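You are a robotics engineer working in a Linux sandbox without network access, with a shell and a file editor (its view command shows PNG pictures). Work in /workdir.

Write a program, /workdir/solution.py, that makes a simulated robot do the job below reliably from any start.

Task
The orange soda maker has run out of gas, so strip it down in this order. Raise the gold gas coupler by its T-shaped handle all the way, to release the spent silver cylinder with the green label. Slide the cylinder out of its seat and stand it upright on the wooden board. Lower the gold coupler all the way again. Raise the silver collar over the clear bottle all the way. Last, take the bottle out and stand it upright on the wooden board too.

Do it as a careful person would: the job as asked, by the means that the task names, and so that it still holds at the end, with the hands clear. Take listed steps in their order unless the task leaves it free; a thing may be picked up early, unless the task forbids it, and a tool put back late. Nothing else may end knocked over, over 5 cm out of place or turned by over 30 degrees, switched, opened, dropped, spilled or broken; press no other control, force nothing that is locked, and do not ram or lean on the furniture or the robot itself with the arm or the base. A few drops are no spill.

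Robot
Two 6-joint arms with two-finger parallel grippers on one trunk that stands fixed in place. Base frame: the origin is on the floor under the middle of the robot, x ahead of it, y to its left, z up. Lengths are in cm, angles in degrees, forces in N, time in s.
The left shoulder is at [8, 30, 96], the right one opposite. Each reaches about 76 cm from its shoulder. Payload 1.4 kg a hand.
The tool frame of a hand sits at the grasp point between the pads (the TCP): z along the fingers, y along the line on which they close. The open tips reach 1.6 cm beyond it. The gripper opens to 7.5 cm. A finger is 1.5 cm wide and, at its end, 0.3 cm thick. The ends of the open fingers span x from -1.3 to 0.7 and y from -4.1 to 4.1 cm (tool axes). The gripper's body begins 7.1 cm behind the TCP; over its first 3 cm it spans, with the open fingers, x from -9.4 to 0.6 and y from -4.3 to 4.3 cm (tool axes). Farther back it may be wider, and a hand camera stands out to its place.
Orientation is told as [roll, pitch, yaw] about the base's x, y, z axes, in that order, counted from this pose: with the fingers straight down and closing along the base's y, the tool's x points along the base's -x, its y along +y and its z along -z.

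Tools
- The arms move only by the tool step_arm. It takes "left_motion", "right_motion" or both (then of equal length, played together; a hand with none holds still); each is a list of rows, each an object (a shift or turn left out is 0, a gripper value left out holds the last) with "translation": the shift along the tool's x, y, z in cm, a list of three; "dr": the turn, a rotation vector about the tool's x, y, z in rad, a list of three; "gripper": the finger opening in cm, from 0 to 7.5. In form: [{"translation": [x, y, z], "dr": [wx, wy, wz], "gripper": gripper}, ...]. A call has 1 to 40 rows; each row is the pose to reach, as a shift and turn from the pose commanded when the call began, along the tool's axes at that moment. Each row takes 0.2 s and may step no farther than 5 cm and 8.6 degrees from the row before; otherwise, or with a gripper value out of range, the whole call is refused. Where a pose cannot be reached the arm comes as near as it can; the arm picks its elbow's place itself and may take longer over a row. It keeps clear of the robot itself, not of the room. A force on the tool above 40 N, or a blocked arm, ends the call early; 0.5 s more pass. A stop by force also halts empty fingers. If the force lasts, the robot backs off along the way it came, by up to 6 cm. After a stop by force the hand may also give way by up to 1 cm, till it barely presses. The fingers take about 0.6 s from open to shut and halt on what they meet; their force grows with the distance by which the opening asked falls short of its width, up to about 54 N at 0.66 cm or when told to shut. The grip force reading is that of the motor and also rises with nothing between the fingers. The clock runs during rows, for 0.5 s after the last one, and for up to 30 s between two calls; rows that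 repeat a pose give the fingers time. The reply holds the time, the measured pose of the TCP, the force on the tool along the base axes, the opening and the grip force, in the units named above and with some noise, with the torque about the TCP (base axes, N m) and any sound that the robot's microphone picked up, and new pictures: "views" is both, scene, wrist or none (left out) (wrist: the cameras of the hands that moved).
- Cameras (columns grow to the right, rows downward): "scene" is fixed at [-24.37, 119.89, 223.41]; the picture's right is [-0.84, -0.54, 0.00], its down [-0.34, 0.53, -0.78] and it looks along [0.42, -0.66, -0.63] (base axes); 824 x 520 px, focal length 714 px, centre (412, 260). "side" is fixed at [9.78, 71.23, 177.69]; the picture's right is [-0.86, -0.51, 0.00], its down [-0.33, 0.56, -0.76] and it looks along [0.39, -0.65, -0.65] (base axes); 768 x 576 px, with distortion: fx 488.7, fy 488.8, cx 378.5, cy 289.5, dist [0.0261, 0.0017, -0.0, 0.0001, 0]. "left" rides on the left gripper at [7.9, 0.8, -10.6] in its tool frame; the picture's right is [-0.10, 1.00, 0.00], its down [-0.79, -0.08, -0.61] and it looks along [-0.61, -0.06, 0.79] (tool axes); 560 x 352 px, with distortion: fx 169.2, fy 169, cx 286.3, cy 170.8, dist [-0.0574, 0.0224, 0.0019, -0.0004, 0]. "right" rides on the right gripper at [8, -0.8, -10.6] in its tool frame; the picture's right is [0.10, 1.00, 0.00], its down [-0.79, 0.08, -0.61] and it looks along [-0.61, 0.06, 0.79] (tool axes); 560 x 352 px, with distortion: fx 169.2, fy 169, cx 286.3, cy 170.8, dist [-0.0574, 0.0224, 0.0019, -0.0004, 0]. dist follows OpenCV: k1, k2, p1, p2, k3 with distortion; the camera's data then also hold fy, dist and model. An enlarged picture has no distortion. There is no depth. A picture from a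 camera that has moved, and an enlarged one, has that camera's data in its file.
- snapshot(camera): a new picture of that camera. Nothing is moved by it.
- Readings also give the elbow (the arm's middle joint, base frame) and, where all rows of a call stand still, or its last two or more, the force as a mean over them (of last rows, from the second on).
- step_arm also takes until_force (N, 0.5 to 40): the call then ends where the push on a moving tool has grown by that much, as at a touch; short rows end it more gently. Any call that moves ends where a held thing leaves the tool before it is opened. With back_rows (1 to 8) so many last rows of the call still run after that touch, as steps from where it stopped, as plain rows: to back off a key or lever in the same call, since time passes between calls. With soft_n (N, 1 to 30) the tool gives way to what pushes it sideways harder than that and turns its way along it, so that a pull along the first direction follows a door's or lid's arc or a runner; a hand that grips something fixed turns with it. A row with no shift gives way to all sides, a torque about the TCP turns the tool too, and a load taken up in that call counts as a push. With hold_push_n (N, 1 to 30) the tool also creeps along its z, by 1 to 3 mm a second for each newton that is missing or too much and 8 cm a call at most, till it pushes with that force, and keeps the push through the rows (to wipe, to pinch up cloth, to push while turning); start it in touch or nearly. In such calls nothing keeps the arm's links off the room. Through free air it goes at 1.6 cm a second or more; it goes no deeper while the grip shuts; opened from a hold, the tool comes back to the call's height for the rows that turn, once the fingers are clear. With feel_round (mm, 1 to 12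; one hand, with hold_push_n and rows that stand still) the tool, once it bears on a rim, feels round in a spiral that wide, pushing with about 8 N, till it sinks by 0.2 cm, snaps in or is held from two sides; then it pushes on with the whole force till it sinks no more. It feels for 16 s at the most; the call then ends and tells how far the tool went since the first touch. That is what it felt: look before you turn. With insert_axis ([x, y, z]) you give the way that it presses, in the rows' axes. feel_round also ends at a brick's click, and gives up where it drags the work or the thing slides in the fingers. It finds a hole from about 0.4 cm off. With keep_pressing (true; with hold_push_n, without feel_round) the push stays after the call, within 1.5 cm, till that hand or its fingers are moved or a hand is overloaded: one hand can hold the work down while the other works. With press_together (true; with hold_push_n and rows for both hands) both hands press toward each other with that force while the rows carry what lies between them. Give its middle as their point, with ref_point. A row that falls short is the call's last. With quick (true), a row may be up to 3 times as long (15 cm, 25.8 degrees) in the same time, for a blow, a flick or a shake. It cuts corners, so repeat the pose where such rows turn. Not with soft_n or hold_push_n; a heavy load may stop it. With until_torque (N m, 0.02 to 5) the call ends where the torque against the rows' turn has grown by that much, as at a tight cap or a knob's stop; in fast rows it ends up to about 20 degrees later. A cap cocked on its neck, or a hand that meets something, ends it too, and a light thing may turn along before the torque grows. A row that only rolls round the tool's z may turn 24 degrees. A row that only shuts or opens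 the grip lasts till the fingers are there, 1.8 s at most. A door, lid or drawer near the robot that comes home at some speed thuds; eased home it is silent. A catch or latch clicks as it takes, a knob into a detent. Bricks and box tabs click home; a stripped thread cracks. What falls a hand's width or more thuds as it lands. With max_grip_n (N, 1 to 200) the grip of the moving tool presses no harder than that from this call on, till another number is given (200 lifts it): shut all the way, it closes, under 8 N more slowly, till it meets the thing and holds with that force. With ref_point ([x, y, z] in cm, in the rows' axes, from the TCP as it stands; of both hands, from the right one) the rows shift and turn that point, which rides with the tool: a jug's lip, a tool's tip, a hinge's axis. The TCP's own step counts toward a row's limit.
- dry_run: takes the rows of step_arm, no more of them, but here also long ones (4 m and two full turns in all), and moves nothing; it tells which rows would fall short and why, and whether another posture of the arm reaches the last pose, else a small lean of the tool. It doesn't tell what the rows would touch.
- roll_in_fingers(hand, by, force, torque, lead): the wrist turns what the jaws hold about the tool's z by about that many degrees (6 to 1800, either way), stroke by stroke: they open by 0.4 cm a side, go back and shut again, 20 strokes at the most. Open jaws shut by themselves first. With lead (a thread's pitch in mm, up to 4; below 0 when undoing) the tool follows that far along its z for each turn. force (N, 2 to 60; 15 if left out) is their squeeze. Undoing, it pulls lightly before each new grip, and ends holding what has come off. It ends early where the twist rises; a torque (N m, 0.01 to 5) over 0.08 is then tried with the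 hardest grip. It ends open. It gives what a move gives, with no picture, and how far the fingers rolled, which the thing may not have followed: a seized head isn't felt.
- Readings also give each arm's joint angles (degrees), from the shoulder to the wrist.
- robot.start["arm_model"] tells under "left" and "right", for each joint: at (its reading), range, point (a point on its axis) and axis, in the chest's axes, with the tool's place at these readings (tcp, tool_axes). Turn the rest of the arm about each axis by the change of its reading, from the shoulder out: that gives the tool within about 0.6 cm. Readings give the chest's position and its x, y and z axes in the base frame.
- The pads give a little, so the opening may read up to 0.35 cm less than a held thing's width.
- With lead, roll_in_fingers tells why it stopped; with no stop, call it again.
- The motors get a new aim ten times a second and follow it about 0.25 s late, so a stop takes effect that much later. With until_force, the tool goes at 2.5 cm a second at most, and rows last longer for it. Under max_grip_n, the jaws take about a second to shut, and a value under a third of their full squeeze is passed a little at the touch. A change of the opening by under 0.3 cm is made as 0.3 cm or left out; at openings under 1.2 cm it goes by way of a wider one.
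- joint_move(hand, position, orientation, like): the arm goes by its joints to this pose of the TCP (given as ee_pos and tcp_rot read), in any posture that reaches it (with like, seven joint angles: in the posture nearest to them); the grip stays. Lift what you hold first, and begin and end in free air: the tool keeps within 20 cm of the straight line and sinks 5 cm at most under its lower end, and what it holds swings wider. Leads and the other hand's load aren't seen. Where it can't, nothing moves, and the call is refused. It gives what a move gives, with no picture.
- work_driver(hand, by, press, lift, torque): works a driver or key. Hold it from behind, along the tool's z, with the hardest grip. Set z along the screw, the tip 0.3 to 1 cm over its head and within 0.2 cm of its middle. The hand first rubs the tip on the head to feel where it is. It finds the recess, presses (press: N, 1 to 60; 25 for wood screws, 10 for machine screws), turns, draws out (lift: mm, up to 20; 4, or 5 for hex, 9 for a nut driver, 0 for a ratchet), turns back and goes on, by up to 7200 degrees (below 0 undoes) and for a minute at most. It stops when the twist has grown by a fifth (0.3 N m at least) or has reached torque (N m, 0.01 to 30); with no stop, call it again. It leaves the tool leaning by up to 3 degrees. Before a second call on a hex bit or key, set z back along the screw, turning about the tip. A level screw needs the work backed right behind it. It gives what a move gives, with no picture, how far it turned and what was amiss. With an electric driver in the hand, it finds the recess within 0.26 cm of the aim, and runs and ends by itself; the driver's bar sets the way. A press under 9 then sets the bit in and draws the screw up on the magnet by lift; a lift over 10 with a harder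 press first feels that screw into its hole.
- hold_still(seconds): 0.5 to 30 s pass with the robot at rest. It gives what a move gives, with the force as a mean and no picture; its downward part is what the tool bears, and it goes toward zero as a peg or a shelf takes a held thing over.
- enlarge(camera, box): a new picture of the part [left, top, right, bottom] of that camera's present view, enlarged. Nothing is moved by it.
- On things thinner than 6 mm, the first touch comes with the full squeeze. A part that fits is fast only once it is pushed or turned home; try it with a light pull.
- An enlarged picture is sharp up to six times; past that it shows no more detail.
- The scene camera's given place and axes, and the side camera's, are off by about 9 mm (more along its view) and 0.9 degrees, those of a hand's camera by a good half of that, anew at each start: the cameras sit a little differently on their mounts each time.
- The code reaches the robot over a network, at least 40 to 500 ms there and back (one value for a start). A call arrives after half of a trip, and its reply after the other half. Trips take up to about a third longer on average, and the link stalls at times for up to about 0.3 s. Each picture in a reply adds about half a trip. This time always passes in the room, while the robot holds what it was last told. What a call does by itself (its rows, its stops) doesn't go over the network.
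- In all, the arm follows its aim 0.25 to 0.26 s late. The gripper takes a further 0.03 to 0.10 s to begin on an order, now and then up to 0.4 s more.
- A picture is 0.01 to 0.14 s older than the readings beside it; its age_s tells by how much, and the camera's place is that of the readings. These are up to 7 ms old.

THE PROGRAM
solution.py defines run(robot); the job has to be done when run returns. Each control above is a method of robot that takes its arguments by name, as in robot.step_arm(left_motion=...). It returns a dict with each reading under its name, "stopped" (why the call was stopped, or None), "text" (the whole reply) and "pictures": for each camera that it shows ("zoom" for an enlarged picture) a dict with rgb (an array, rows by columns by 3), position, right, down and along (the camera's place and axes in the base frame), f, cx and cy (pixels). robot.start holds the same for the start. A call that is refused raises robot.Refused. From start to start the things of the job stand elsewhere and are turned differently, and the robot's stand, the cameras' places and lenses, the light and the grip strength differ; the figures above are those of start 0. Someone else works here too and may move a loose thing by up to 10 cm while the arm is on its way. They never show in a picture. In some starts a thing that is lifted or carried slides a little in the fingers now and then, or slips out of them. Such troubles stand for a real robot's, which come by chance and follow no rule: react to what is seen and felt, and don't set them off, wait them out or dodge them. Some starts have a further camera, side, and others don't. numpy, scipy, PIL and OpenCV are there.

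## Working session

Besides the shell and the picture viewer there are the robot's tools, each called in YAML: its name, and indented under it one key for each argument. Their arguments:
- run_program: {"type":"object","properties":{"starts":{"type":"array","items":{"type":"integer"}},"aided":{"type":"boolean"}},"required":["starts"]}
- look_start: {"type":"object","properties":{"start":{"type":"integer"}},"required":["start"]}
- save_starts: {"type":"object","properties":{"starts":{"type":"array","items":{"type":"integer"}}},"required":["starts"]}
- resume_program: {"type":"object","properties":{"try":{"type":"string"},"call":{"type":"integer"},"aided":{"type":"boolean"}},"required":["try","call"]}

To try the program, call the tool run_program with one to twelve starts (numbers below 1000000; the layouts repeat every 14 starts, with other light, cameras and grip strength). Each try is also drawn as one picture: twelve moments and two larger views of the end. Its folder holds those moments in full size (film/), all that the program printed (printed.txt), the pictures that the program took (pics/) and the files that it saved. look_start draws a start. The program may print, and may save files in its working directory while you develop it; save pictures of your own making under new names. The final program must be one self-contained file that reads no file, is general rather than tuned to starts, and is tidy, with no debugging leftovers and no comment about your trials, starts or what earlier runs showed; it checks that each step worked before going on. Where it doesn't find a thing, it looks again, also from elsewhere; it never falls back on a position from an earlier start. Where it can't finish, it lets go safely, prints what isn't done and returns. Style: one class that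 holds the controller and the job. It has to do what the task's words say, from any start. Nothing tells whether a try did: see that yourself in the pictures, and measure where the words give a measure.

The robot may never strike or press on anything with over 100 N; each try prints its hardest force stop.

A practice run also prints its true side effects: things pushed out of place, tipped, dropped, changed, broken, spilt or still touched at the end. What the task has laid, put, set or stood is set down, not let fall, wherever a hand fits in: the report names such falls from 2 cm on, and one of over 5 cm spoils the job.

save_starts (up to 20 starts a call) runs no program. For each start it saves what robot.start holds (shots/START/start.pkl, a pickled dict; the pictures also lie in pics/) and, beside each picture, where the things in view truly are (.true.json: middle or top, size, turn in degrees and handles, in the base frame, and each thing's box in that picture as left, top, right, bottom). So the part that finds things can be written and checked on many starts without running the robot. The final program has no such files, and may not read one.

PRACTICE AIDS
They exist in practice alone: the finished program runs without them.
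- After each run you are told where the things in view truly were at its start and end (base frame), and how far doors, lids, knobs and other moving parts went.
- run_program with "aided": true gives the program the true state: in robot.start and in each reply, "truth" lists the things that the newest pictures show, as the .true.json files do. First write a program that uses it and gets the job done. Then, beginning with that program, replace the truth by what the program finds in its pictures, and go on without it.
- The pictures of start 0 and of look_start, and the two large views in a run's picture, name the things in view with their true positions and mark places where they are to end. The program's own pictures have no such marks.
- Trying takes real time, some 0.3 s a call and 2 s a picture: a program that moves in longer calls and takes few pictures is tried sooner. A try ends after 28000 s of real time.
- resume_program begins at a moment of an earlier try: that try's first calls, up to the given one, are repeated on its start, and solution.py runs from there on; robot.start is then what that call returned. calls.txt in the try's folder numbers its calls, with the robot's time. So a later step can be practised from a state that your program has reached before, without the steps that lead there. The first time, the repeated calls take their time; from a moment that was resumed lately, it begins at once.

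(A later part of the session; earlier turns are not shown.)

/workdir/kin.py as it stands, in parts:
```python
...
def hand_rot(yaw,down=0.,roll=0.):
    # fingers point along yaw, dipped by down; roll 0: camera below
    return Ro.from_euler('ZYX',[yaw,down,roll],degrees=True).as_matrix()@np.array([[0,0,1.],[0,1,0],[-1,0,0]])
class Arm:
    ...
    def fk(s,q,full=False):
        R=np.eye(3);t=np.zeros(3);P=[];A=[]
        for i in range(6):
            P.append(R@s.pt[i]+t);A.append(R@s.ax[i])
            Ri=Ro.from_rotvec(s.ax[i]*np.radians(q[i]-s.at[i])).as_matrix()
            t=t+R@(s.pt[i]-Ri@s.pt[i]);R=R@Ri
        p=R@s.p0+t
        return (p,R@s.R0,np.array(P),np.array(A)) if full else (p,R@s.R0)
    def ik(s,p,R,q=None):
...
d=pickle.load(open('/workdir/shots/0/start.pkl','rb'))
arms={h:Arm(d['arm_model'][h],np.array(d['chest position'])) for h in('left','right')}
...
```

```bash
cd /workdir && cat src/2_ctl.py src/dev.py job.py mk.sh
```

```text
# ---------------------------------------------------------------- the controller and the job

class SodaMakerJob:
    SIDE = {"left": 1, "right": -1}

    def __init__(self, robot):
        self.robot = robot
        self.reading = dict(robot.start)
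        self.machine = np.eye(4)
        self.mount = {}
        self.error = {hand: (np.zeros(3), np.eye(3)) for hand in self.SIDE}
        self.raised = {"coupler": 0.0, "collar": 0.0}
        self.standing = {"cylinder": CYLINDER_SEAT, "bottle": BOTTLE_SEAT}

    # ------------------------------------------------------------ moving

    def step(self, hand, rows, **options):
        reply = self.robot.step_arm(**{hand + "_motion": rows}, **options)
        self.reading.update(reply)
        return reply

    def read_pose(self, hand):
        angles = Rotation.from_euler("xyz", self.reading[hand + "_tcp_rot"], degrees=True)
        return frame(self.reading[hand + "_ee_pos"], angles.as_matrix() @ np.diag([-1, 1, -1]))

    def pose(self, hand):
        """The hand's pose in the machine's frame, freed of the error that its camera last saw."""
        told = self.read_pose(hand)
        offset, twist = self.error[hand]
        return np.linalg.inv(self.machine) @ frame(told[:3, 3] + offset, told[:3, :3] @ twist)

    def correct(self, hand, true_pose):
        told, true = self.read_pose(hand), self.machine @ true_pose
        self.error[hand] = (true[:3, 3] - told[:3, 3], told[:3, :3].T @ true[:3, :3])

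    def told_pose(self, hand, pose):
        """What the hand's readings will be at a pose in the machine's frame."""
        true = self.machine @ pose
        offset, twist = self.error[hand]
        return frame(true[:3, 3] - offset, true[:3, :3] @ twist.T)

    def travel(self, hand, *poses, pace=3.0, spin=7.0, **options):
        """Move through poses in the machine's frame; False if the move was stopped."""
        path, last = [], self.read_pose(hand)
        origin = last
        for goal in (self.told_pose(hand, pose) for pose in poses):
            shift, swing = goal[:3, 3] - last[:3, 3], rotvec(last[:3, :3].T @ goal[:3, :3])
            count = int(max(np.linalg.norm(shift) / pace, np.degrees(np.linalg.norm(swing)) / spin)) + 1
            path += [frame(last[:3, 3] + share * shift,
                           last[:3, :3] @ Rotation.from_rotvec(share * swing).as_matrix())
                     for share in np.arange(1, count + 1) / count]
            last = goal
        for first in range(0, len(path), 40):
            steps = [np.linalg.inv(origin) @ pose for pose in path[first:first + 40]]
            rows = [{"translation": s[:3, 3].tolist(), "dr": rotvec(s[:3, :3]).tolist()} for s in steps]
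            if self.step(hand, rows, **options)["stopped"]:
                return False
            origin = origin @ steps[-1]
        return True

    def shift(self, hand, vector, **options):
        return self.travel(hand, frame(vector) @ self.pose(hand), **options)

    def settle(self, hand, goal, tolerance=0.15):
        """Take up the lag that friction leaves between the hand and its goal."""
        for _ in range(3):
            if np.linalg.norm(self.pose(hand)[:3, 3] - goal[:3, 3]) < tolerance:
                break
            self.travel(hand, goal, pace=1.0)

    def grip(self, hand, opening, force=200):
        self.step(hand, [{"gripper": opening}], max_grip_n=force)
        return self.reading[hand + "_grip_width"]

    def from_base(self, position, axes):
        return np.linalg.inv(self.machine) @ frame(position, axes)

    def park_pose(self, hand):
        side = self.SIDE[hand]
        return self.from_base([30, 35 * side, 114], hand_axes(10 * side, 25))

    # ------------------------------------------------------------ seeing

    def calibrate(self, hand):
        """Find where the hand's camera truly sits on the tool, from the sight of its fingers."""
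        view = make_view(self.robot.start["pictures"][hand])
        view["pose"] = np.linalg.inv(self.read_pose(hand)) @ view["pose"]
        twists = shifts(0.5) + turns(0.25, view["pose"][:3, 3])
        motion, share = fit(view, finger_outline, twists, bands=(0.3, 0.15),
                            windows=(0.25, 0.2, 0.1, 0.1), darker_inside=True)
        self.mount[hand] = np.linalg.inv(motion) @ view["pose"]
        return share

    def hand_view(self, hand):
        view = make_view(self.step(hand, [{}], views="wrist")["pictures"][hand])
        view["pose"] = self.pose(hand) @ self.mount[hand]
        mask_gripper(view, self.mount[hand], self.reading[hand + "_grip_width"])
        return view

    def slider(self, name, height):
        return placed(SLIDERS[name], frame(height * Z))

    def scene(self, without=()):
        """The solids of all that stands in a known place."""
        solids = list(BODY)
        for name, height in self.raised.items():
            if name not in without:
                solids += self.slider(name, height)
        for name, foot in self.standing.items():
            if name not in without:
                solids += placed(LOOSE[name], frame(foot))
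        return solids

    def locate(self, hand, spread=0.7, degrees=2.0, without=()):
        """Correct the hand's pose by its camera's view of the machine."""
        view, pose = self.hand_view(hand), self.pose(hand)
        solids = self.scene(without)
        motion, share = fit_solids(view, solids, shifts(spread) + turns(degrees, pose[:3, 3]))
        self.correct(hand, np.linalg.inv(motion) @ pose)
        view["pose"] = self.pose(hand) @ self.mount[hand]
        return view, share

    def slider_height(self, view, name):
        """How far a slider is raised, as a view shows it."""
        others = self.scene(without=[name])
        results = []
        for guess in np.linspace(0, TRAVEL[name], 7):
            motion, share = fit_solids(view, self.slider(name, guess), shifts(0.5, [Z]), others, bands=())
            results.append((share, guess + motion[2, 3]))
        return max(results)[::-1]


# ======================= development only
import pickle, time
np.set_printoptions(precision=2, suppress=True, linewidth=190)
_LOG = open('log.txt', 'w')
def log(*a):
    print(*a, file=_LOG, flush=True)
def ypr(R): return Rotation.from_matrix(R @ turn(Y, 90).T).as_euler('ZYX', degrees=True).round(1)
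def draw(view, solids, name):
    im = np.clip(np.exp(view['log']) - 15, 0, 255); im = (255 * (im / 255) ** .7).astype(np.uint8)
    im = cv2.resize(im, None, fx=2, fy=2, interpolation=cv2.INTER_CUBIC)
    P = outline(view, solids)[0]
    if len(P):
        for u, v in (project(view, P) * 2 + .5): cv2.circle(im, (int(u * 16), int(v * 16)), 12, (0, 255, 255), -1, cv2.LINE_AA, 4)
    cv2.imwrite(name, im[:, :, ::-1])
class Dev(SodaMakerJob):
    n = 0; T = {}; looks = []
    def truth(s, o=None):
        t = (o or s.reading).get('truth')
        if t: s.T.update({x['name']: x for x in (t if isinstance(t, list) else t['things'])})
        return s.T
    def tru(s):
        T = s.truth()
        if 'soda maker' not in T: return ''
        m = np.array(T['soda maker']['centre']) - 18.5 * Z
        f = lambda n: '%s t%s' % (np.array(T[n]['centre']) - m, T[n].get('tilt')) if n in T else ''
        return '| cp %s col %s cyl %s bot %s' % (T.get('gas coupler', {}).get('now'), T.get('soda maker collar', {}).get('now'), f('gas cylinder'), f('soda bottle'))
    def step(s, hand, rows, **o):
        r = super().step(hand, rows, **o); s.n += 1; P = s.pose(hand)
        extra = [l for l in r['text'].split('\n') if not l.startswith(('time', 'left_', 'right_', 'chest')) and l.strip()]
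        d = np.array(rows[-1].get('translation', [0, 0, 0]))
        log('%d %.0fs %s n%d d%s -> %s %s F%s w%.2f/%.0f' % (s.n, r['time'], hand[0], len(rows), (P[:3, :3] @ d).round(1), P[:3, 3], ypr(P[:3, :3]), np.array(r[hand + '_ft_force']).round().astype(int), r[hand + '_grip_width'], r[hand + '_finger_force']), r['stopped'] or '', extra or '', s.tru() if 'views' in o or s.verbose else '')
        return r
    verbose = False
    def locate(s, hand, *a, **k):
        p0 = s.pose(hand); res = super().locate(hand, *a, **k); view = res[0]; p1 = s.pose(hand)
        log('   locate share %.2f jump' % res[1], p1[:3, 3] - p0[:3, 3], ypr(p1[:3, :3]) - ypr(p0[:3, :3]), 'err', s.error[hand][0], np.degrees(rotvec(s.error[hand][1])))
        s.looks.append((hand, s.reading[hand + '_joint angles'], s.read_pose(hand), p1, res[1], s.machine)); pickle.dump(s.looks, open('looks.pkl', 'wb'))
        draw(view, s.scene(), 'fit%03d.png' % s.n)
        return res
def run(robot):
    s=Dev(robot); s.truth()
    for h in s.SIDE: log(h,s.calibrate(h),s.mount[h][:3,3])
    P,q=search_machine(make_view(robot.start['pictures']['scene'])); log(P[:3,3],q)
    s.machine=frame(P[:3,3],turn(Z,np.degrees(rotvec(P[:3,:3])[2])))
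    for h in s.SIDE:
        s.travel(h,s.from_base([30,30*s.SIDE[h],100],hand_axes(0,90)),s.park_pose(h))
    h='right'
    s.travel(h,frame([-20,-20,19],hand_axes(30,25))); s.locate(h,2,3.5); s.locate(h)
    A=hand_axes(8,0,90); tab=np.array([-6.,-8.5,29.8])
    s.travel(h,frame(tab-10*A[:,2],A)); v,_=s.locate(h,1,3); log(s.slider_height(v,'coupler'))
    s.grip(h,4.5)
    g=frame(tab-4.5*A[:,2],A); s.travel(h,g); s.settle(h,g); s.locate(h)
    g=frame(tab,A); s.travel(h,g,pace=1.5); s.settle(h,g); s.verbose=True; s.locate(h)
    s.grip(h,0)
    for i in range(8):
        s.shift(h,1*Z,pace=.5)
        if i in(2,7): s.locate(h,without=['coupler'])
    s.shift(h,-1.5*Z); s.grip(h,4.5); s.shift(h,-8*A[:,2]); v,_=s.locate(h,without=['coupler']); log(s.slider_height(v,'coupler'))
    s.raised['coupler']=5.2; s.grip(h,7.5); s.verbose=False
    A=hand_axes(55); c=np.array([0,-8.5,17.])
    s.travel(h,frame([-16,-16,24],hand_axes(25,0,45)),frame(c-11*A[:,2],A)); s.locate(h,1,3)
    g=frame(c-6*A[:,2],A); s.travel(h,g); s.settle(h,g); s.locate(h)
    g=frame(c+.2*A[:,2],A); s.travel(h,g,pace=1.5); s.settle(h,g); s.verbose=True; s.locate(h)
    s.grip(h,0)
    for i in range(7):
        s.shift(h,1*Z,pace=.5)
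        s.locate(h,without=['cylinder'])
cat src/1_head.py src/2_ctl.py src/dev.py job.py > solution.py; python3 -m py_compile solution.py
```

```bash
cd /workdir && ls runs runs/005_start1 && cut -c1-260 runs/005_start1/log.txt | sed 's/\[.The.*//' | head -80; cat kin.py; cat shots/1/pics/*scene.true.json | head -c 3500
```

```text
runs:
002_start1
002_start5
003_start2
004_start1
004_start5
004_start8
005_start1

runs/005_start1:
calls.txt
film
film.png
fit004.png
fit005.png
fit007.png
fit013.png
fit016.png
fit021.png
fit027.png
fit031.png
fit034.png
fit038.png
fit043.png
fit046.png
fit048.png
fit050.png
fit052.png
fit054.png
fit056.png
fit058.png
log.txt
looks.pkl
pics
printed.txt
solution.py
left 1.0 [  7.68   0.69 -10.35]
right 1.0 [ 7.55 -0.44 -9.79]
[58.31 -8.13 90.73] 0.36872633873859295
1 4s l n15 d[-24.4   6.6  11. ] -> [-27.99  43.52  23.32] [ 9.6 25.2  0.1] F[ 1 -2  4] w7.50/0  ["left joints allow a turn about the tool's z of: [120.0, -130.0]"] 
2 8s r n14 d[-23.9  -0.6  10.4] -> [-28.83 -26.58  23.16] [-10.8  25.4   0.1] F[ 0  1 -1] w7.50/0  ["right joints allow a turn about the tool's z of: [130.0, -120.0]"] 
3 10s r n6 d[ 2.4 10.8 -4.1] -> [-20.17 -20.1   18.67] [30.1 25.5  0.9] F[-2  2 -3] w7.50/0  ["right joints allow a turn about the tool's z of: [140.0, -90.0]"] 
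4 11s r n1 d[0. 0. 0.] -> [-20.16 -20.07  18.67] [30.1 25.5  0.9] F[-2  1 -2] w7.50/0  ["right joints allow a turn about the tool's z of: [140.0, -90.0]"] | cp -0.0 col 4.5 cyl [ 0.  -8.5 15.2] t0 bot [ 0.   6.2 12.8] t0
   locate share 0.60 jump [-0.51 -0.   -0.63] [-0.6 -1.2 -4.1] err [-0.52 -0.04 -0.63] [ 0.56 -1.17 -3.8 ]
5 12s r n1 d[0. 0. 0.] -> [-20.68 -20.1   18.05] [29.5 24.3 -3.2] F[-2  1 -3] w7.50/0  ["right joints allow a turn about the tool's z of: [140.0, -90.0]"] | cp -0.0 col 4.5 cyl [ 0.  -8.5 15.2] t0 bot [ 0.   6.2 12.8] t0
   locate share 0.58 jump [-0.08  0.01 -0.05] [-0.1 -0.2  0. ] err [-0.59 -0.04 -0.68] [ 0.67 -1.34 -3.69]
6 17s r n15 d[  5.4 -13.8   6.9] -> [-15.94  -9.75  29.63] [ 8.6 -0.2 88.8] F[-3 -3 -2] w7.50/0  ["right joints allow a turn about the tool's z of: [20.0, -210.0]"] 
7 18s r n1 d[0. 0. 0.] -> [-15.94  -9.74  29.64] [ 8.6 -0.2 88.8] F[-1 -1 -3] w7.50/0  ["right joints allow a turn about the tool's z of: [20.0, -210.0]"] | cp -0.0 col 4.5 cyl [ 0.  -8.5 15.2] t0 bot [ 0.   6.2 12.8] t0
   locate share 0.71 jump [0.31 0.8  1.  ] [ 2.8 -2.3  1.1] err [-0.3   0.76  0.3 ] [-1.59  1.44 -2.54]
(np.float64(-0.02481349418083364), np.float64(0.6909090909090909))
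8 20s r n1 d[0. 0. 0.] -> [-15.62  -8.89  30.67] [11.1 -2.6 90.1] F[-1 -1 -1] w4.50/0  ["right joints allow a turn about the tool's z of: [20.0, -210.0]"] 
9 21s r n2 d[ 5.2 -0.4 -0.9] -> [-10.63  -8.85  29.8 ] [ 8.7 -0.1 90.2] F[-4  0 -5] w4.50/0  ["right joints allow a turn about the tool's z of: [20.0, -210.0]"] 
10 22s r n1 d[ 0.2 -0.3  0. ] -> [-10.43  -9.3   30.05] [ 7.9 -0.4 90.2] F[-2  0 -2] w4.50/0  ["right joints allow a turn about the tool's z of: [20.0, -210.0]"] 
11 23s r n1 d[-0.   0.2 -0.3] -> [-10.39  -9.26  30.03] [ 7.5 -0.3 90.2] F[-2 -1 -1] w4.50/0  ["right joints allow a turn about the tool's z of: [20.0, -210.0]"] 
12 24s r n1 d[-0.1  0.1 -0.2] -> [-10.43  -9.11  29.98] [ 7.8 -0.1 90. ] F[-1 -2  1] w4.50/0  ["right joints allow a turn about the tool's z of: [20.0, -210.0]"] 
13 25s r n1 d[0. 0. 0.] -> [-10.43  -9.11  29.98] [ 7.8 -0.1 90. ] F[-1  0 -1] w4.50/0  ["right joints allow a turn about the tool's z of: [20.0, -210.0]"] | cp -0.0 col 4.5 cyl [ 0.  -8.5 15.2] t0 bot [ 0.   6.2 12.8] t0
   locate share 0.79 jump [ 0.02  0.11 -0.04] [-0.1  0.   0.1] err [-0.27  0.87  0.26] [-1.61  1.33 -2.39]
14 27s r n3 d[ 4.4  0.6 -0.1] -> [-6.1  -8.35 29.38] [ 7.9  1.  90. ] F[-7  0 -3] w4.50/0  ["right joints allow a turn about the tool's z of: [20.0, -210.0]"] 
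15 28s r n1 d[ 0.1 -0.1  0.4] -> [-5.99 -8.54 29.88] [ 8.1  0.1 90. ] F[-4 -1 -3] w4.50/0  ["right joints allow a turn about the tool's z of: [20.0, -210.0]"] 
16 29s r n1 d[0. 0. 0.] -> [-5.99 -8.55 29.88] [ 8.1  0.1 90. ] F[-4  0 -1] w4.50/0  ["right joints allow a turn about the tool's z of: [20.0, -210.0]"] | cp -0.0 col 4.5 cyl [ 0.  -8.5 15.2] t0 bot [ 0.   6.2 12.8] t0
   locate share 0.88 jump [-0.07  0.36 -0.04] [ 0.2 -0.2 -0.1] err [-0.35  1.24  0.23] [-1.74  1.57 -2.53]
17 31s r n1 d[0. 0. 0.] -> [-6.03 -8.18 29.82] [ 8.7 -0.1 89.9] F[-2  0 -1] w1.17/52  ["right joints allow a turn about the tool's z of: [20.0, -210.0]"] | cp 0.0 col 4.5 cyl [ 0.  -8.5 15.2] t0 bot [ 0.   6.2 12.8] t0
18 33s r n3 d[-0.  0.  1.] -> [-6.04 -8.13 29.86] [ 8.7  0.7 89.8] F[-6 -1 -6] w1.17/52  ["right joints allow a turn about the tool's z of: [20.0, -210.0]"] | cp 0.0 col 4.5 cyl [ 0.  -8.5 15.2] t0 bot [ 0.   6.2 12.8] t0
19 34s r n3 d[-0.  0.  1.] -> [-5.94 -8.14 29.96] [ 8.7  2.3 89.9] F[-7 -1 -8] w1.20/52  ["right joints allow a turn about the tool's z of: [20.0, -210.0]"] | cp 0.0 col 4.5 cyl [ 0.  -8.5 15.2] t0 bot [ 0.   6.2 12.9] t0
20 36s r n3 d[-0.  0.  1.] -> [-5.71 -8.09 30.1 ] [ 8.8  3.7 89.9] F[-6 -2 -9] w1.23/52  ["right joints allow a turn about the tool's z of: [20.0, -210.0]"] | cp 0.01 col 4.5 cyl [ 0.  -8.5 15.2] t1 bot [-0.1  6.2 12.8] t1
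21 37s r n1 d[0. 0. 0.] -> [-5.71 -8.1  30.1 ] [ 8.8  3.7 89.9] F[-6 -2 -8] w1.23/52  ["right joints allow a turn about the tool's z of: [20.0, -210.0]"] | cp 0.01 col 4.5 cyl [ 0.  -8.5 15.2] t1 bot [-0.1  6.2 12.8] t1
   locate share 0.85 jump [-0.25 -0.18 -0.24] [-0.2 -0.4 -0.2] err [-0.6   1.06 -0.02] [-2.16  1.45 -2.71]
22 39s r n3 d[-0.  0.  1.] -> [-5.85 -8.29 29.98] [ 8.6  4.2 89.8] F[ -5  -1 -13] w1.26/52  ["right joints allow a turn about the tool's z of: [20.0, -210.0]"] | cp 0.01 col 4.5 cyl [-0.1 -8.5 15.2] t1 bot [-0.1  6.2 12.9] t1
23 40s r n3 d[-0.  0.  1.] -> [-5.45 -8.28 30.21] [ 8.4  5.4 90. ] F[ -2   0 -14] w1.29/52  ["right joints allow a turn about the tool's z of: [20.0, -210.0]"] | cp 0.02 col 4.5 cyl [-0.1 -8.5 15.2] t2 bot [-0.1  6.2 12.9] t2
24 42s r n3 d[-0.  0.  1.] -> [-5.27 -8.23 30.35] [ 8.3  6.4 90. ] F[ -1   0 -14] w1.32/52  ["right joints allow a turn about the tool's z of: [20.0, -210.0]"] | cp 0.03 col 4.5 cyl [-0.2 -8.5 15.2] t2 bot [-0.2  6.2 12.8] t2
25 43s r n3 d[-0.  0.  1.] -> [-5.15 -8.36 30.6 ] [ 7.9  7.6 90.1] F[ -3   0 -19] w1.32/53  ["right joints allow a turn about the tool's z of: [20.0, -210.0]"] | cp 0.03 col 4.5 cyl [-0.3 -8.5 15.2] t4 bot [-0.2  6.2 12.9] t4
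26 45s r n3 d[-0.  0.  1.] -> [-5.18 -8.45 30.92] [ 7.4  8.9 90.2] F[ -1   1 -17] w1.32/52  ["right joints allow a turn about the tool's z of: [20.0, -210.0]"] | cp 0.04 col 4.5 cyl [-0.4 -8.5 15.2] t5 bot [-0.2  6.3 12.9] t5
27 46s r n1 d[0. 0. 0.] -> [-5.17 -8.47 30.91] [ 7.4  8.9 90.2] F[  0  -1 -16] w1.32/52  ["right joints allow a turn about the tool's z of: [20.0, -210.0]"] | cp 0.05 col 4.5 cyl [-0.4 -8.5 15.2] t5 bot [-0.2  6.3 12.9] t5
   locate share 0.84 jump [-0.71  0.23 -1.03] [ 0.7 -3.7 -0.8] err [-1.32  1.3  -1.04] [-5.88  2.21 -3.57]
28 47s r n1 d[ 0.2 -0.1 -1.5] -> [-5.78 -8.17 29.89] [ 8.2  4.2 89.3] F[ 6  1 -4] w1.26/52  ["right joints allow a turn about the tool's z of: [20.0, -210.0]"] | cp 0.05 col 4.5 cyl [-0.5 -8.5 15.3] t5 bot [-0.3  6.3 12.9] t5
29 49s r n1 d[0. 0. 0.] -> [-6.54 -8.35 30.12] [ 8.5  4.5 87.5] F[ 1  0 -2] w4.50/2  ["right joints allow a turn about the tool's z of: [20.0, -210.0]"] | cp 0.06 col 4.5 cyl [ 0.1 -8.5 15.2] t0 bot [-0.1  6.2 12.8] t0
30 50s r n3 d[-7.6 -1.5 -2.1] -> [-15.22  -9.65  34.35] [ 9.1 -4.9 87.8] F[ 1 -1  5] w4.47/0  ["right joints allow a turn about the tool's z of: [20.0, -210.0]"] | cp 0.15 col 4.5 cyl [ 0.1 -8.5 15.2] t0 bot [ 0.   6.3 12.8] t0
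31 51s r n1 d[0. 0. 0.] -> [-15.22  -9.64  34.32] [ 9.  -4.9 87.8] F[0 0 3] w4.47/0  ["right joints allow a turn about the tool's z of: [20.0, -210.0]"] | cp 0.15 col 4.5 cyl [ 0.1 -8.5 15.2] t0 bot [ 0.   6.3 12.8] t0
   locate share 0.74 jump [ 1.25 -0.24  1.14] [-0.2  3.4  1.1] err [-0.07  1.07  0.13] [-2.52  2.22 -2.63]
(np.float64(0.2693052393276764), np.float64(0.7454545454545455))
32 53s r n1 d[0. 0. 0.] -> [-13.92  -9.86  35.42] [ 9.  -1.4 89.2] F[ 0 -1  3] w7.47/0  ["right joints allow a turn about the tool's z of: [20.0, -210.0]"] | cp 0.15 col 4.5 cyl [ 0.1 -8.5 15.2] t0 bot [ 0.   6.3 12.8] t0
33 57s r n15 d[18.8 -4.7  9. ] -> [ -6.26 -16.91  16.84] [55.1 -0.6  0.5] F[-7  2  0] w7.47/0  ["right joints allow a turn about the tool's z of: [100.0, -120.0]"] 
34 58s r n1 d[0. 0. 0.] -> [ -6.25 -16.91  16.85] [55.1 -0.6  0.4] F[-3  2  0] w7.47/0  ["right joints allow a turn about the tool's z of: [100.0, -120.0]"] | cp 0.15 col 4.5 cyl [ 0.1 -8.5 15.2] t0 bot [ 0.   6.3 12.8] t0
   locate share 0.47 jump [ 2.21 -0.79 -1.69] [ 7.  -9.6  2. ] err [ 2.14  0.31 -1.57] [-9.89 -6.94  0.41]
35 60s r n2 d[0.4 4.4 1.6] -> [ -3.28 -13.57  16.54] [55.4  0.2  0.6] F[ 3 -1 -1] w7.47/0  ["right joints allow a turn about the tool's z of: [130.0, -100.0]"] 
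36 61s r n1 d[-0.2  0.1  0.5] -> [ -3.41 -13.49  17.17] [54.8  0.1 -0.4] F[ 4 -1  0] w7.47/0  ["right joints allow a turn about the tool's z of: [130.0, -100.0]"] 
37 62s r n1 d[-0.   0.1 -0.2] -> [ -3.4  -13.39  17.06] [54.8  0.2 -0.3] F[ 4 -2  2] w7.47/0  ["right joints allow a turn about the tool's z of: [120.0, -110.0]"] 
38 63s r n1 d[0. 0. 0.] -> [ -3.41 -13.4   17.06] [54.8  0.2 -0.3] F[ 3 -1  2] w7.47/0  ["right joints allow a turn about the tool's z of: [120.0, -110.0]"] | cp 0.15 col 4.5 cyl [ 0.1 -8.5 15.2] t0 bot [ 0.   6.3 12.8] t0
   locate share 0.41 jump [-0.82  0.07  0.61] [-2.1 -3.4 -2.1] err [ 1.33  0.38 -0.96] [ -7.57 -10.43  -1.38]
39 66s r n5 d[3.5 5.6 0.2] -> [-0.08 -9.35 17.66] [53.8 -0.5 -0.6] F[-10  -5   0] w7.44/0  ["right joints allow a turn about the tool's z of: [130.0, -100.0]"] 
40 67s r n2 d[ 0.1  1.1 -0.5] -> [ 0.26 -9.17 17.63] [54.3 -0.3 -0.8] F[-1 -6  4] w7.44/0  ["right joints allow a turn about the tool's z of: [130.0, -100.0]"] 
41 68s r n2 d[-0.2  0.9 -0.5] -> [ 0.52 -8.42 17.51] [54.  -0.6 -1.1] F[-7 -7  1] w7.44/0  ["right joints allow a turn about the tool's z of: [130.0, -110.0]"] 
42 70s r n1 d[-0.4  0.1 -0.5] -> [ 0.5  -8.41 17.52] [54.1 -0.5 -1.3] F[-1 -5  4] w7.41/0  ["right joints allow a turn about the tool's z of: [130.0, -110.0]"] 
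43 71s r n1 d[0. 0. 0.] -> [ 0.51 -8.41 17.51] [54.2 -0.5 -1.3] F[-1 -6  4] w7.44/0  ["right joints allow a turn about the tool's z of: [130.0, -110.0]"] | cp 0.14 col 4.5 cyl [ 0.2 -8.6 15.2] t0 bot [ 0.1  6.2 12.8] t0
   locate share 0.59 jump [-0.91 -0.3   0.98] [-1.6  2.2  0.5] err [0.42 0.07 0.03] [-5.97 -8.17 -0.82]
44 73s r n1 d[0. 0. 0.] -> [-0.3  -8.63 18.49] [52.7  1.5 -1. ] F[-3 -4  2] w5.88/51  ["right joints allow a turn about the tool's z of: [130.0, -110.0]"] | cp 0.14 col 4.5 cyl [ 0.  -8.3 15.2] t1 bot [ 0.1  6.2 12.8] t0
45 74s r n3 d[-0.1 -0.1  1. ] -> [-0.31 -8.62 18.58] [52.5  2.4  0.2] F[-5 -4 -2] w5.85/48  ["right joints allow a turn about the tool's z of: [130.0, -110.0]"] | cp 0.14 col 4.5 cyl [ 0.  -8.3 15.2] t1 bot [ 0.1  6.2 12.8] t0
46 75s r n1 d[0. 0. 0.] -> [-0.31 -8.62 18.58] [52.6  2.4  0.2] F[-3 -4  0] w5.85/49  ["right joints allow a turn about the tool's z of: [130.0, -110.0]"] | cp 0.14 col 4.5 cyl [ 0.  -8.3 15.2] t1 bot [ 0.1  6.2 12.8] t0
   locate share 0.39 jump [ 0.2  -0.66  0.25] [-0.2  2.   0.2] err [ 0.62 -0.59  0.28] [-5.68 -6.12 -0.71]
47 77s r n3 d[-0.  -0.1  1. ] -> [-0.13 -9.28 18.89] [52.1  5.6  1.4] F[-4 -3 -2] w5.82/47  ["right joints allow a turn about the tool's z of: [130.0, -110.0]"] | cp 0.14 col 4.5 cyl [ 0.  -8.3 15.2] t1 bot [ 0.1  6.2 12.8] t0
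48 78s r n1 d[0. 0. 0.] -> [-0.13 -9.28 18.89] [52.1  5.6  1.4] F[-5 -4 -3] w5.82/47  ["right joints allow a turn about the tool's z of: [130.0, -110.0]"] | cp 0.14 col 4.5 cyl [ 0.  -8.3 15.2] t1 bot [ 0.1  6.2 12.8] t0
   locate share 0.37 jump [-0.07 -1.22 -0.68] [1.  0.1 0.8] err [ 0.57 -1.82 -0.4 ] [-6.7  -5.97 -0.04]
49 80s r n3 d[-0.  -0.1  1. ] -> [ -0.25 -10.52  18.27] [53.5  6.3  2.5] F[-8 -5 -7] w5.79/47  ["right joints allow a turn about the tool's z of: [130.0, -110.0]"] | cp 0.18 col 4.5 cyl [ 0.  -8.3 15.2] t1 bot [ 0.1  6.2 12.9] t0
50 81s r n1 d[0. 0. 0.] -> [ -0.25 -10.51  18.26] [53.5  6.3  2.5] F[-8 -3 -6] w5.79/47  ["right joints allow a turn about the tool's z of: [130.0, -110.0]"] | cp 0.19 col 4.5 cyl [ 0.  -8.3 15.2] t1 bot [ 0.1  6.2 12.8] t0
   locate share 0.43 jump [-0.07 -1.1   0.57] [ 0.3  1.2 -2. ] err [ 0.52 -2.92  0.18] [-6.86 -4.91 -2.12]
51 83s r n3 d[-0.  -0.1  1. ] -> [ -0.3  -11.63  18.95] [54.2  8.4  1. ] F[-2 -4 -7] w5.79/47  ["right joints allow a turn about the tool's z of: [130.0, -110.0]"] | cp 0.27 col 4.5 cyl [-0.1 -8.3 15.3] t0 bot [ 0.1  6.2 12.9] t0
52 84s r n1 d[0. 0. 0.] -> [ -0.3  -11.63  18.93] [54.2  8.4  1. ] F[-6 -4 -8] w5.79/47  ["right joints allow a turn about the tool's z of: [130.0, -110.0]"] | cp 0.27 col 4.5 cyl [-0.1 -8.3 15.3] t0 bot [ 0.1  6.2 12.9] t0
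   locate share 0.38 jump [-0.06 -1.12 -0.25] [ 0.6 -1.   0.3] err [ 0.47 -4.04 -0.05] [-7.52 -5.86 -1.82]
53 86s r n3 d[-0.  -0.1  1. ] -> [ -0.36 -12.76  18.76] [55.1  8.5  1.8] F[ -7  -4 -10] w5.79/47  ["right joints allow a turn about the tool's z of: [130.0, -110.0]"] | cp 0.38 col 4.5 cyl [-0.2 -8.3 15.3] t0 bot [ 0.   6.2 12.9] t0
54 87s r n1 d[0. 0. 0.] -> [ -0.36 -12.76  18.76] [55.1  8.5  1.8] F[ -8  -4 -10] w5.79/47  ["right joints allow a turn about the tool's z of: [130.0, -110.0]"] | cp 0.38 col 4.5 cyl [-0.1 -8.3 15.3] t0 bot [ 0.1  6.2 12.9] t0
   locate share 0.41 jump [-0.23 -1.26  0.66] [-0.1  0.2 -0.4] err [ 0.25 -5.31  0.61] [-7.35 -5.68 -2.25]
55 89s r n3 d[-0.  -0.1  1. ] -> [ -0.68 -14.05  19.5 ] [55.3  9.9  2.1] F[ -3  -4 -10] w5.79/47  ["right joints allow a turn about the tool's z of: [130.0, -110.0]"] | cp 0.48 col 4.5 cyl [-0.3 -8.3 15.2] t0 bot [ 0.1  6.2 12.8] t1
56 90s r n1 d[0. 0. 0.] -> [ -0.68 -14.05  19.49] [55.3  9.9  2.1] F[ -7  -3 -12] w5.79/46  ["right joints allow a turn about the tool's z of: [130.0, -110.0]"] | cp 0.49 col 4.5 cyl [-0.3 -8.3 15.2] t0 bot [ 0.   6.2 12.8] t1
   locate share 0.43 jump [-0.13 -0.07  1.14] [ 0.2 -1.8  0.2] err [ 0.12 -5.38  1.77] [-7.7  -7.44 -1.98]
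57 92s r n3 d[-0.1 -0.1  1. ] -> [ -0.82 -14.15  20.69] [55.6  9.   2.8] F[ -7  -2 -14] w5.79/46  ["right joints allow a turn about the tool's z of: [130.0, -110.0]"] | cp 0.56 col 4.5 cyl [-0.3 -8.4 15.2] t1 bot [ 0.1  6.2 12.8] t1
58 93s r n1 d[0. 0. 0.] -> [ -0.82 -14.15  20.68] [55.6  9.   2.8] F[ -7  -2 -14] w5.79/46  ["right joints allow a turn about the tool's z of: [130.0, -110.0]"] | cp 0.56 col 4.5 cyl [-0.3 -8.4 15.2] t1 bot [ 0.1  6.2 12.8] t1
import numpy as np, pickle
from scipy.spatial.transform import Rotation as Ro
R0=np.diag([-1.,1,-1])
def rot_of(rpy): return Ro.from_euler('xyz',rpy,degrees=True).as_matrix()@R0
def hand_rot(yaw,down=0.,roll=0.):
    # fingers point along yaw, dipped by down; roll 0: camera below
    return Ro.from_euler('ZYX',[yaw,down,roll],degrees=True).as_matrix()@np.array([[0,0,1.],[0,1,0],[-1,0,0]])
class Arm:
    def __init__(s,m,chest):
        k=[0,1,3,4,5,6]
        s.at=np.array(m['at'])[k]; s.lim=np.array(m['range'])[k]
        s.pt=np.array(m['point'])[k]+chest; s.ax=np.array(m['axis'])[k]; s.ax/=np.linalg.norm(s.ax,axis=1)[:,None]
        s.p0=np.array(m['tcp'])+chest; s.R0=Ro.from_matrix(np.array(m['tool_axes']).T).as_matrix()
    def fk(s,q,full=False):
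        R=np.eye(3);t=np.zeros(3);P=[];A=[]
        for i in range(6):
            P.append(R@s.pt[i]+t);A.append(R@s.ax[i])
            Ri=Ro.from_rotvec(s.ax[i]*np.radians(q[i]-s.at[i])).as_matrix()
            t=t+R@(s.pt[i]-Ri@s.pt[i]);R=R@Ri
        p=R@s.p0+t
        return (p,R@s.R0,np.array(P),np.array(A)) if full else (p,R@s.R0)
    def ik(s,p,R,q=None):
        q=np.array([0,50,90,-20,90,0.] if q is None else q,float)
        for _ in range(100):
            pc,Rc,P,A=s.fk(q,True)
            e=np.r_[p-pc,20*Ro.from_matrix(R@Rc.T).as_rotvec()]
            if np.linalg.norm(e)<.02:break
            J=np.vstack([np.cross(A,pc-P).T,20*A.T])
            dq=np.degrees(np.linalg.solve(J.T@J+1*np.eye(6),J.T@e))
            q=np.clip(q+dq*min(1,20/np.abs(dq).max()),s.lim[:,0],s.lim[:,1])
        return q,np.linalg.norm(e)
d=pickle.load(open('/workdir/shots/0/start.pkl','rb'))
arms={h:Arm(d['arm_model'][h],np.array(d['chest position'])) for h in('left','right')}
if __name__=='__main__':
    np.set_printoptions(precision=0,suppress=True,linewidth=150)
    print(hand_rot(0,90).round(2))
    def t(h,p,*a):
        q,e=arms[h].ik(np.array(p,float),hand_rot(*a));print(h,p,a,q,'%.1f'%e,'elbow',arms[h].fk(q,True)[2][2],'wrist',arms[h].fk(q,True)[2][3])
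    for x in(25,30,35,40,45,53,68):
        for z in(105,115,125): t('right',[x,-20,z],15,0)
    for p in([55,15,108],[55,22,108],[56,26,108],[58,28,108],[60,30,108],[42,0,112]):
        for dn in(0,20): t('right',p,np.degrees(np.arctan2(p[1]+30,p[0]-6)),dn)
    for x in(53,68):
        for y in(-8,2):
            for yaw in(0,-30,-60): t('left',[x,y,112],yaw,0)
{"time_s": 0.0, "things": [{"name": "gas coupler", "centre": [55.7, -17.5, 121.3], "handles": [[51.6, -17.5, 120.8]], "moves": "slides", "axis": [0.0, 0.0, 1.0], "now": -0.0, "shut_open": [0.0, 5.2], "box": [500, 182, 542, 242]}, {"name": "gas cylinder", "centre": [58.0, -17.5, 106.2], "size": [5.8, 5.8, 27.2], "yaw": 180.0, "tilt": 0, "foot_top_z": [92.6, 119.8], "box": [500, 232, 544, 332]}, {"name": "wooden board", "centre": [56.6, 26.9, 92.1], "size": [36.0, 25.0, 2.2], "yaw": 179.0, "tilt": 0, "foot_top_z": [91.0, 93.2], "box": [312, 205, 452, 305]}, {"name": "soda maker collar", "centre": [58.0, -1.6, 116.6], "handles": [[58.0, 3.3, 116.3]], "moves": "slides", "axis": [0.0, 0.0, -1.0], "now": 4.5, "shut_open": [0.0, 4.5], "box": [436, 193, 479, 227]}, {"name": "soda bottle", "centre": [58.0, -2.8, 103.8], "size": [8.0, 7.8, 22.5], "yaw": 180.0, "tilt": 0, "foot_top_z": [92.6, 115.1], "box": [443, 219, 477, 310]}, {"name": "dish cloth", "centre": [53.2, -53.2, 91.1], "corners": [[43.3, -62.1, 91.1], [62.1, -62.7, 91.1], [62.6, -44.1, 91.1], [43.8, -43.4, 91.1]], "top_z": 91.6, "own_corners": [[43.8, -43.4, 91.1], [43.3, -62.1, 91.1], [62.1, -62.7, 91.1], [62.6, -44.1, 91.1]], "lies_open": 1.0, "box": [586, 401, 751, 520]}, {"name": "cutlery drawer", "centre": [65.7, 23.0, 77.1], "handles": [[41.9, 23.0, 78.9]], "moves": "slides", "axis": [-1.0, 0.0, 0.0], "now": 0.0, "shut_open": [0.0, 41.0], "box": [304, 287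, 385, 346]}, {"name": "candle drawer", "centre": [65.4, -42.0, 76.9], "handles": [[41.9, -42.0, 78.9]], "moves": "slides", "axis": [-1.0, 0.0, 0.0], "now": 0.0, "shut_open": [0.0, 41.0], "box": [438, 392, 630, 520]}, {"name": "ice drawer", "centre": [68.0, -43.0, 95.5], "handles": [[59.4, -43.0, 98.0]], "moves": "slides", "axis": [-1.0, 0.0, 0.0], "now": 0.0, "shut_open": [0.0, 14.0], "box": [594, 332, 712, 421]}, {"name": "soda maker", "centre": [58.0, -9.0, 109.5], "size": [14.0, 25.0, 37.0], "yaw": 180.0, "tilt": 0, "foot_top_z": [91.0, 128.0], "box": [421, 145, 552, 347]}, {"name": "ice button", "centre": [62.5, -37.0, 113.0], "handles": [[62.3, -37.0, 113.0]], "moves": "slides", "axis": [1.0, 0.0, 0.0], "now": -0.0, "shut_open": [0.0, 0.2], "box": [631, 288, 646, 302]}, {"name": "milk jug", "centre": [60.3, 52.1, 96.0], "size": [11.8, 8.1, 10.0], "yaw": -80.0, "tilt": 0, "foot_top_z": [91.0, 101.0], "handles": [[61.2, 47.0, 96.6]], "box": [306, 173, 342, 215]}, {"name": "wrapping drawer", "centre": [65.7, 23.0, 61.2], "handles": [[41.9, 23.0, 63.0]], "moves": "slides", "axis": [-1.0, 0.0, 0.0], "now": 0.0, "shut_open": [0.0, 41.0], "box": [303, 292, 399, 400]}]}
```

View /workdir/start0/pics/000_side.png

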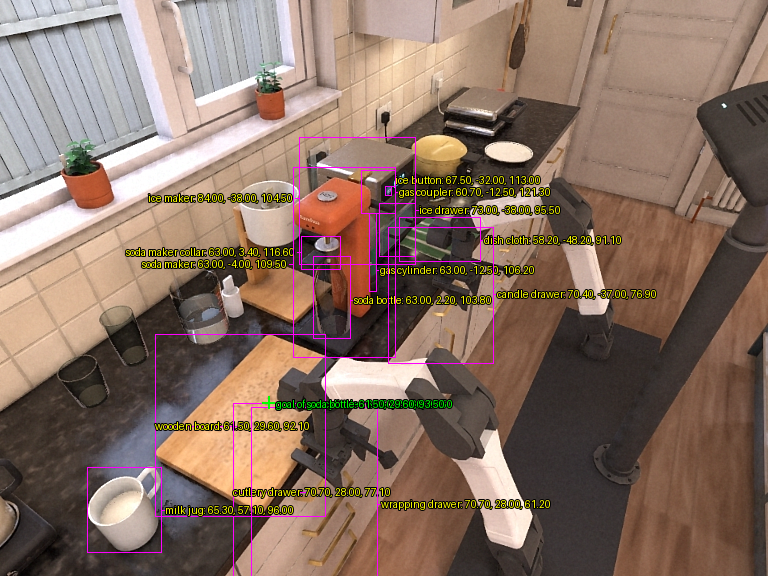

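```bash
cd /workdir && cat mont.py && python3 mont.py a.png 2 0.7 runs/005_start1/fit004.png runs/005_start1/fit007.png runs/005_start1/fit016.png runs/005_start1/fit034.png runs/005_start1/fit038.png runs/005_start1/fit043.png
```

```text
import sys
from PIL import Image
def mont(files,out,cols=2,scale=1.0):
    ims=[Image.open(f).convert('RGB') for f in files]
    if scale!=1: ims=[i.resize((int(i.width*scale),int(i.height*scale)),Image.LANCZOS) for i in ims]
    w=max(i.width for i in ims);h=max(i.height for i in ims)
    W=Image.new('RGB',(w*cols,h*((len(ims)+cols-1)//cols)))
    for k,i in enumerate(ims): W.paste(i,((k%cols)*w,(k//cols)*h))
    W.save(out)
if __name__=='__main__':
    mont(sys.argv[4:],sys.argv[1],int(sys.argv[2]),float(sys.argv[3]))
```

View /workdir/a.png

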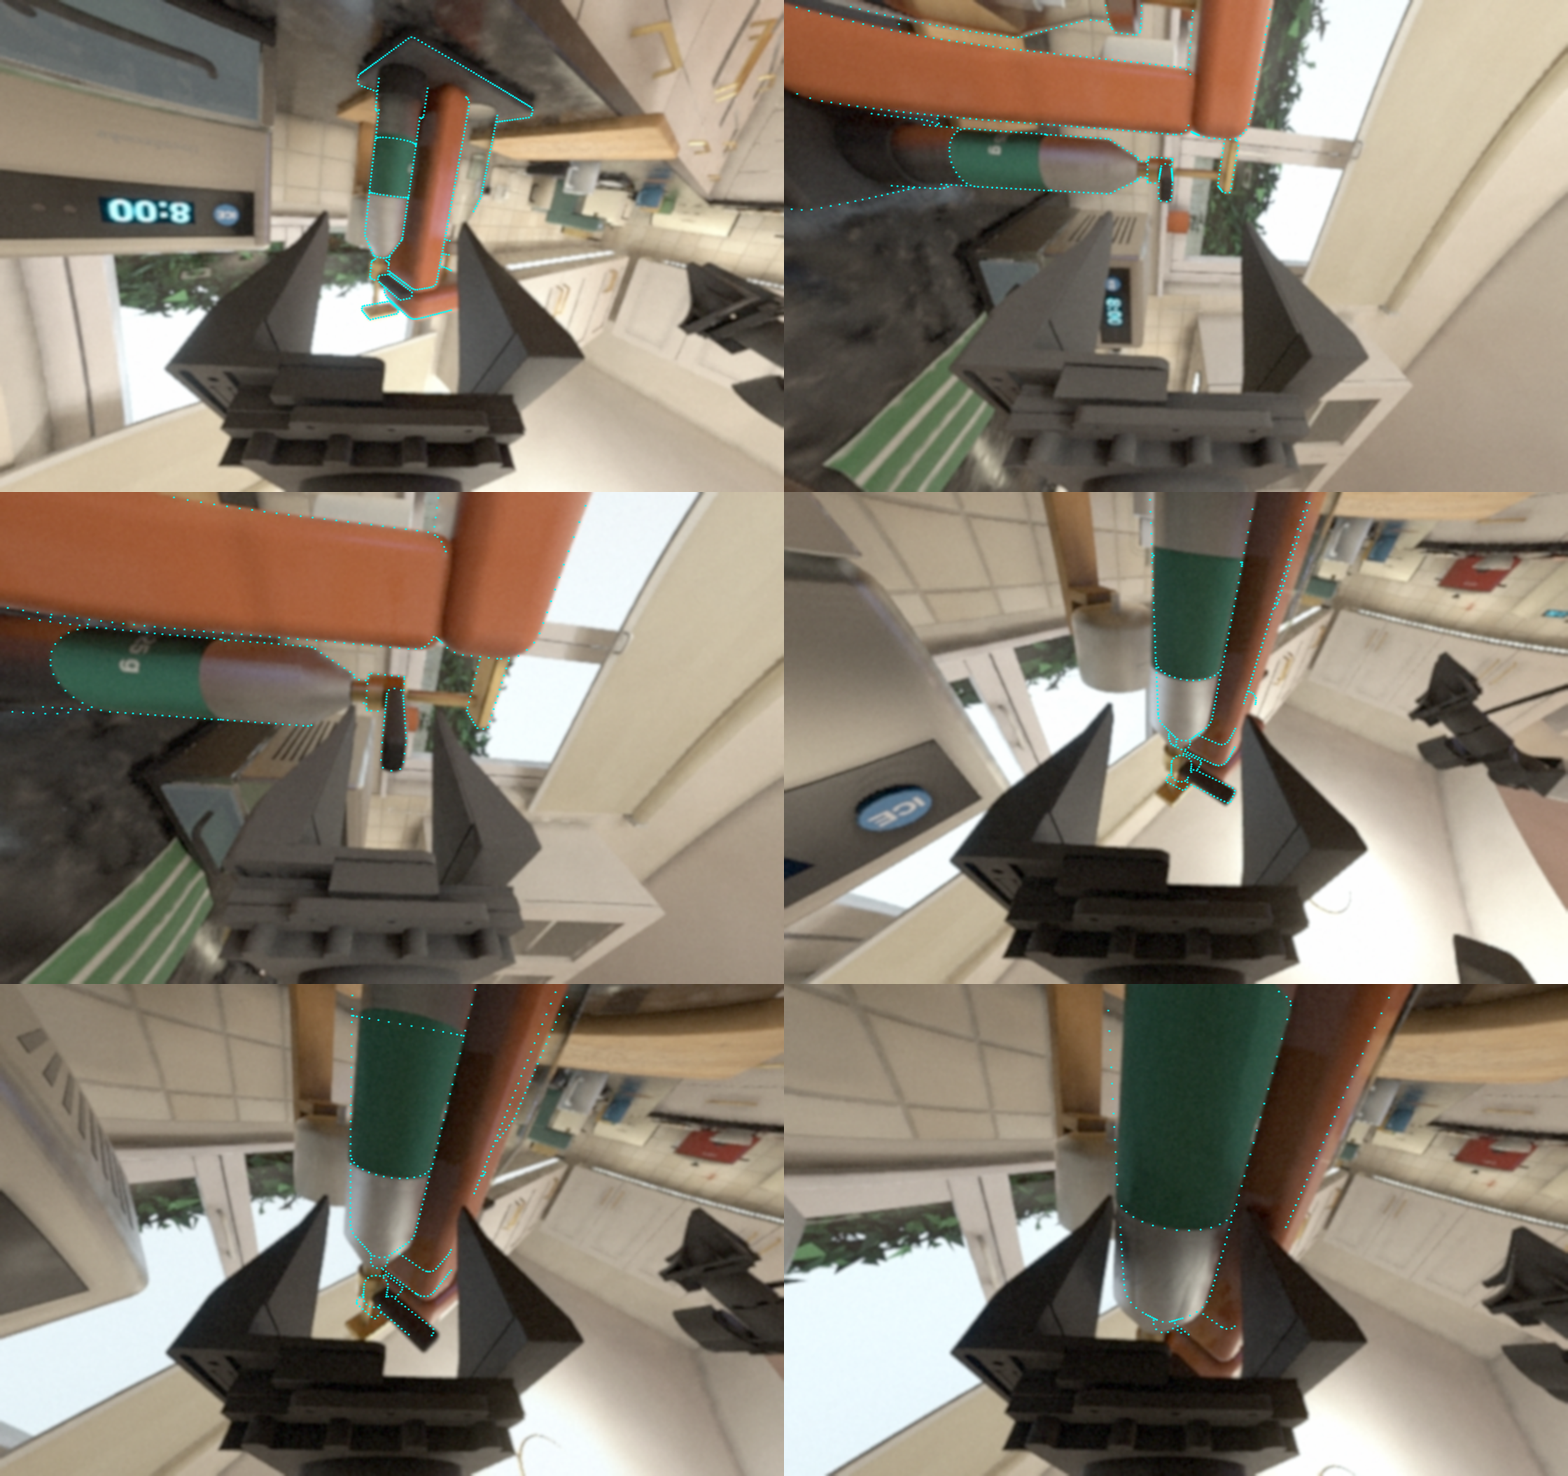

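```bash
cd /workdir && cat runs/005_start1/printed.txt | head -20; sed -n 15,22p runs/005_start1/calls.txt | cut -c1-300; cat > t2.py <<'E'
from kin import *
np.set_printoptions(precision=2,suppress=True,linewidth=170)
m=d['arm_model']['right']; print({k:np.round(v,2).tolist() for k,v in m.items() if not isinstance(v,str)})
def C(h,p,R,K):
    q,e=arms[h].ik(np.array(p,float),R); pc,Rc,P,A=arms[h].fk(q,True)
    J=np.vstack([np.cross(A,pc-P).T/100,A.T]); return q,e,J@np.diag(1/np.array(K,float))@J.T,P
for K in([80,80,80,10,10,10],[80,80,80,40,10,10]):
    q,e,c,P=C('right',[52,-17.5,120.8],hand_rot(8,0,90),K)
    print(q,e,'per 10N z: cm',c[:3,2]*1000,'deg',np.degrees(c[3:,2]*10)); print(P)
for mx in(53,68):
  for my in(-4,-14):
    q,e,c,P=C('left',[mx-3.2,my-1.9,104],hand_rot(0,0,0),K); q2,e2,c2,P2=C('right',[mx-6,my-8.5,120.8],hand_rot(8,0,90),K)
    print(mx,my,q,'%.1f'%e,q2,'%.1f'%e2,'\n  L',P[2:].round().tolist(),'\n  R',P2[2:].round().tolist())
E
python3 t2.py
```

```text
15 28.3 s step_arm
16 29.4 s step_arm
17 31.2 s step_arm
18 32.8 s step_arm
19 34.3 s step_arm
20 35.8 s step_arm
21 36.9 s step_arm
22 38.8 s step_armTraceback (most recent call last):
  File "/workdir/t2.py", line 3, in <module>
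    m=d['arm_model']['right']; print({k:np.round(v,2).tolist() for k,v in m.items() if not isinstance(v,str)})
                                        ~~~~~~~~^^^^^
    return _wrapfunc(a, 'round', decimals=decimals, out=out)
    return _wrapit(obj, method, *args, **kwds)
    result = getattr(arr, method)(*args, **kwds)
numpy._core._exceptions._UFuncOutputCastingError: Cannot cast ufunc 'multiply' output from dtype('float64') to dtype('bool') with casting rule 'same_kind'
```

```bash
cd /workdir && ls runs/005_start1/film; python3 -c "
from PIL import Image
import glob
f=sorted(glob.glob('runs/005_start1/film/*'));print([Image.open(x).size for x in f])"
```

```text
00_0s.png
01_8s.png
02_22s.png
03_27s.png
04_39s.png
05_45s.png
06_57s.png
07_62s.png
08_74s.png
09_80s.png
10_92s.png
11_93s.png
[(640, 400), (640, 400), (640, 400), (640, 400), (640, 400), (640, 400), (640, 400), (640, 400), (640, 400), (640, 400), (640, 400), (640, 400)]
```

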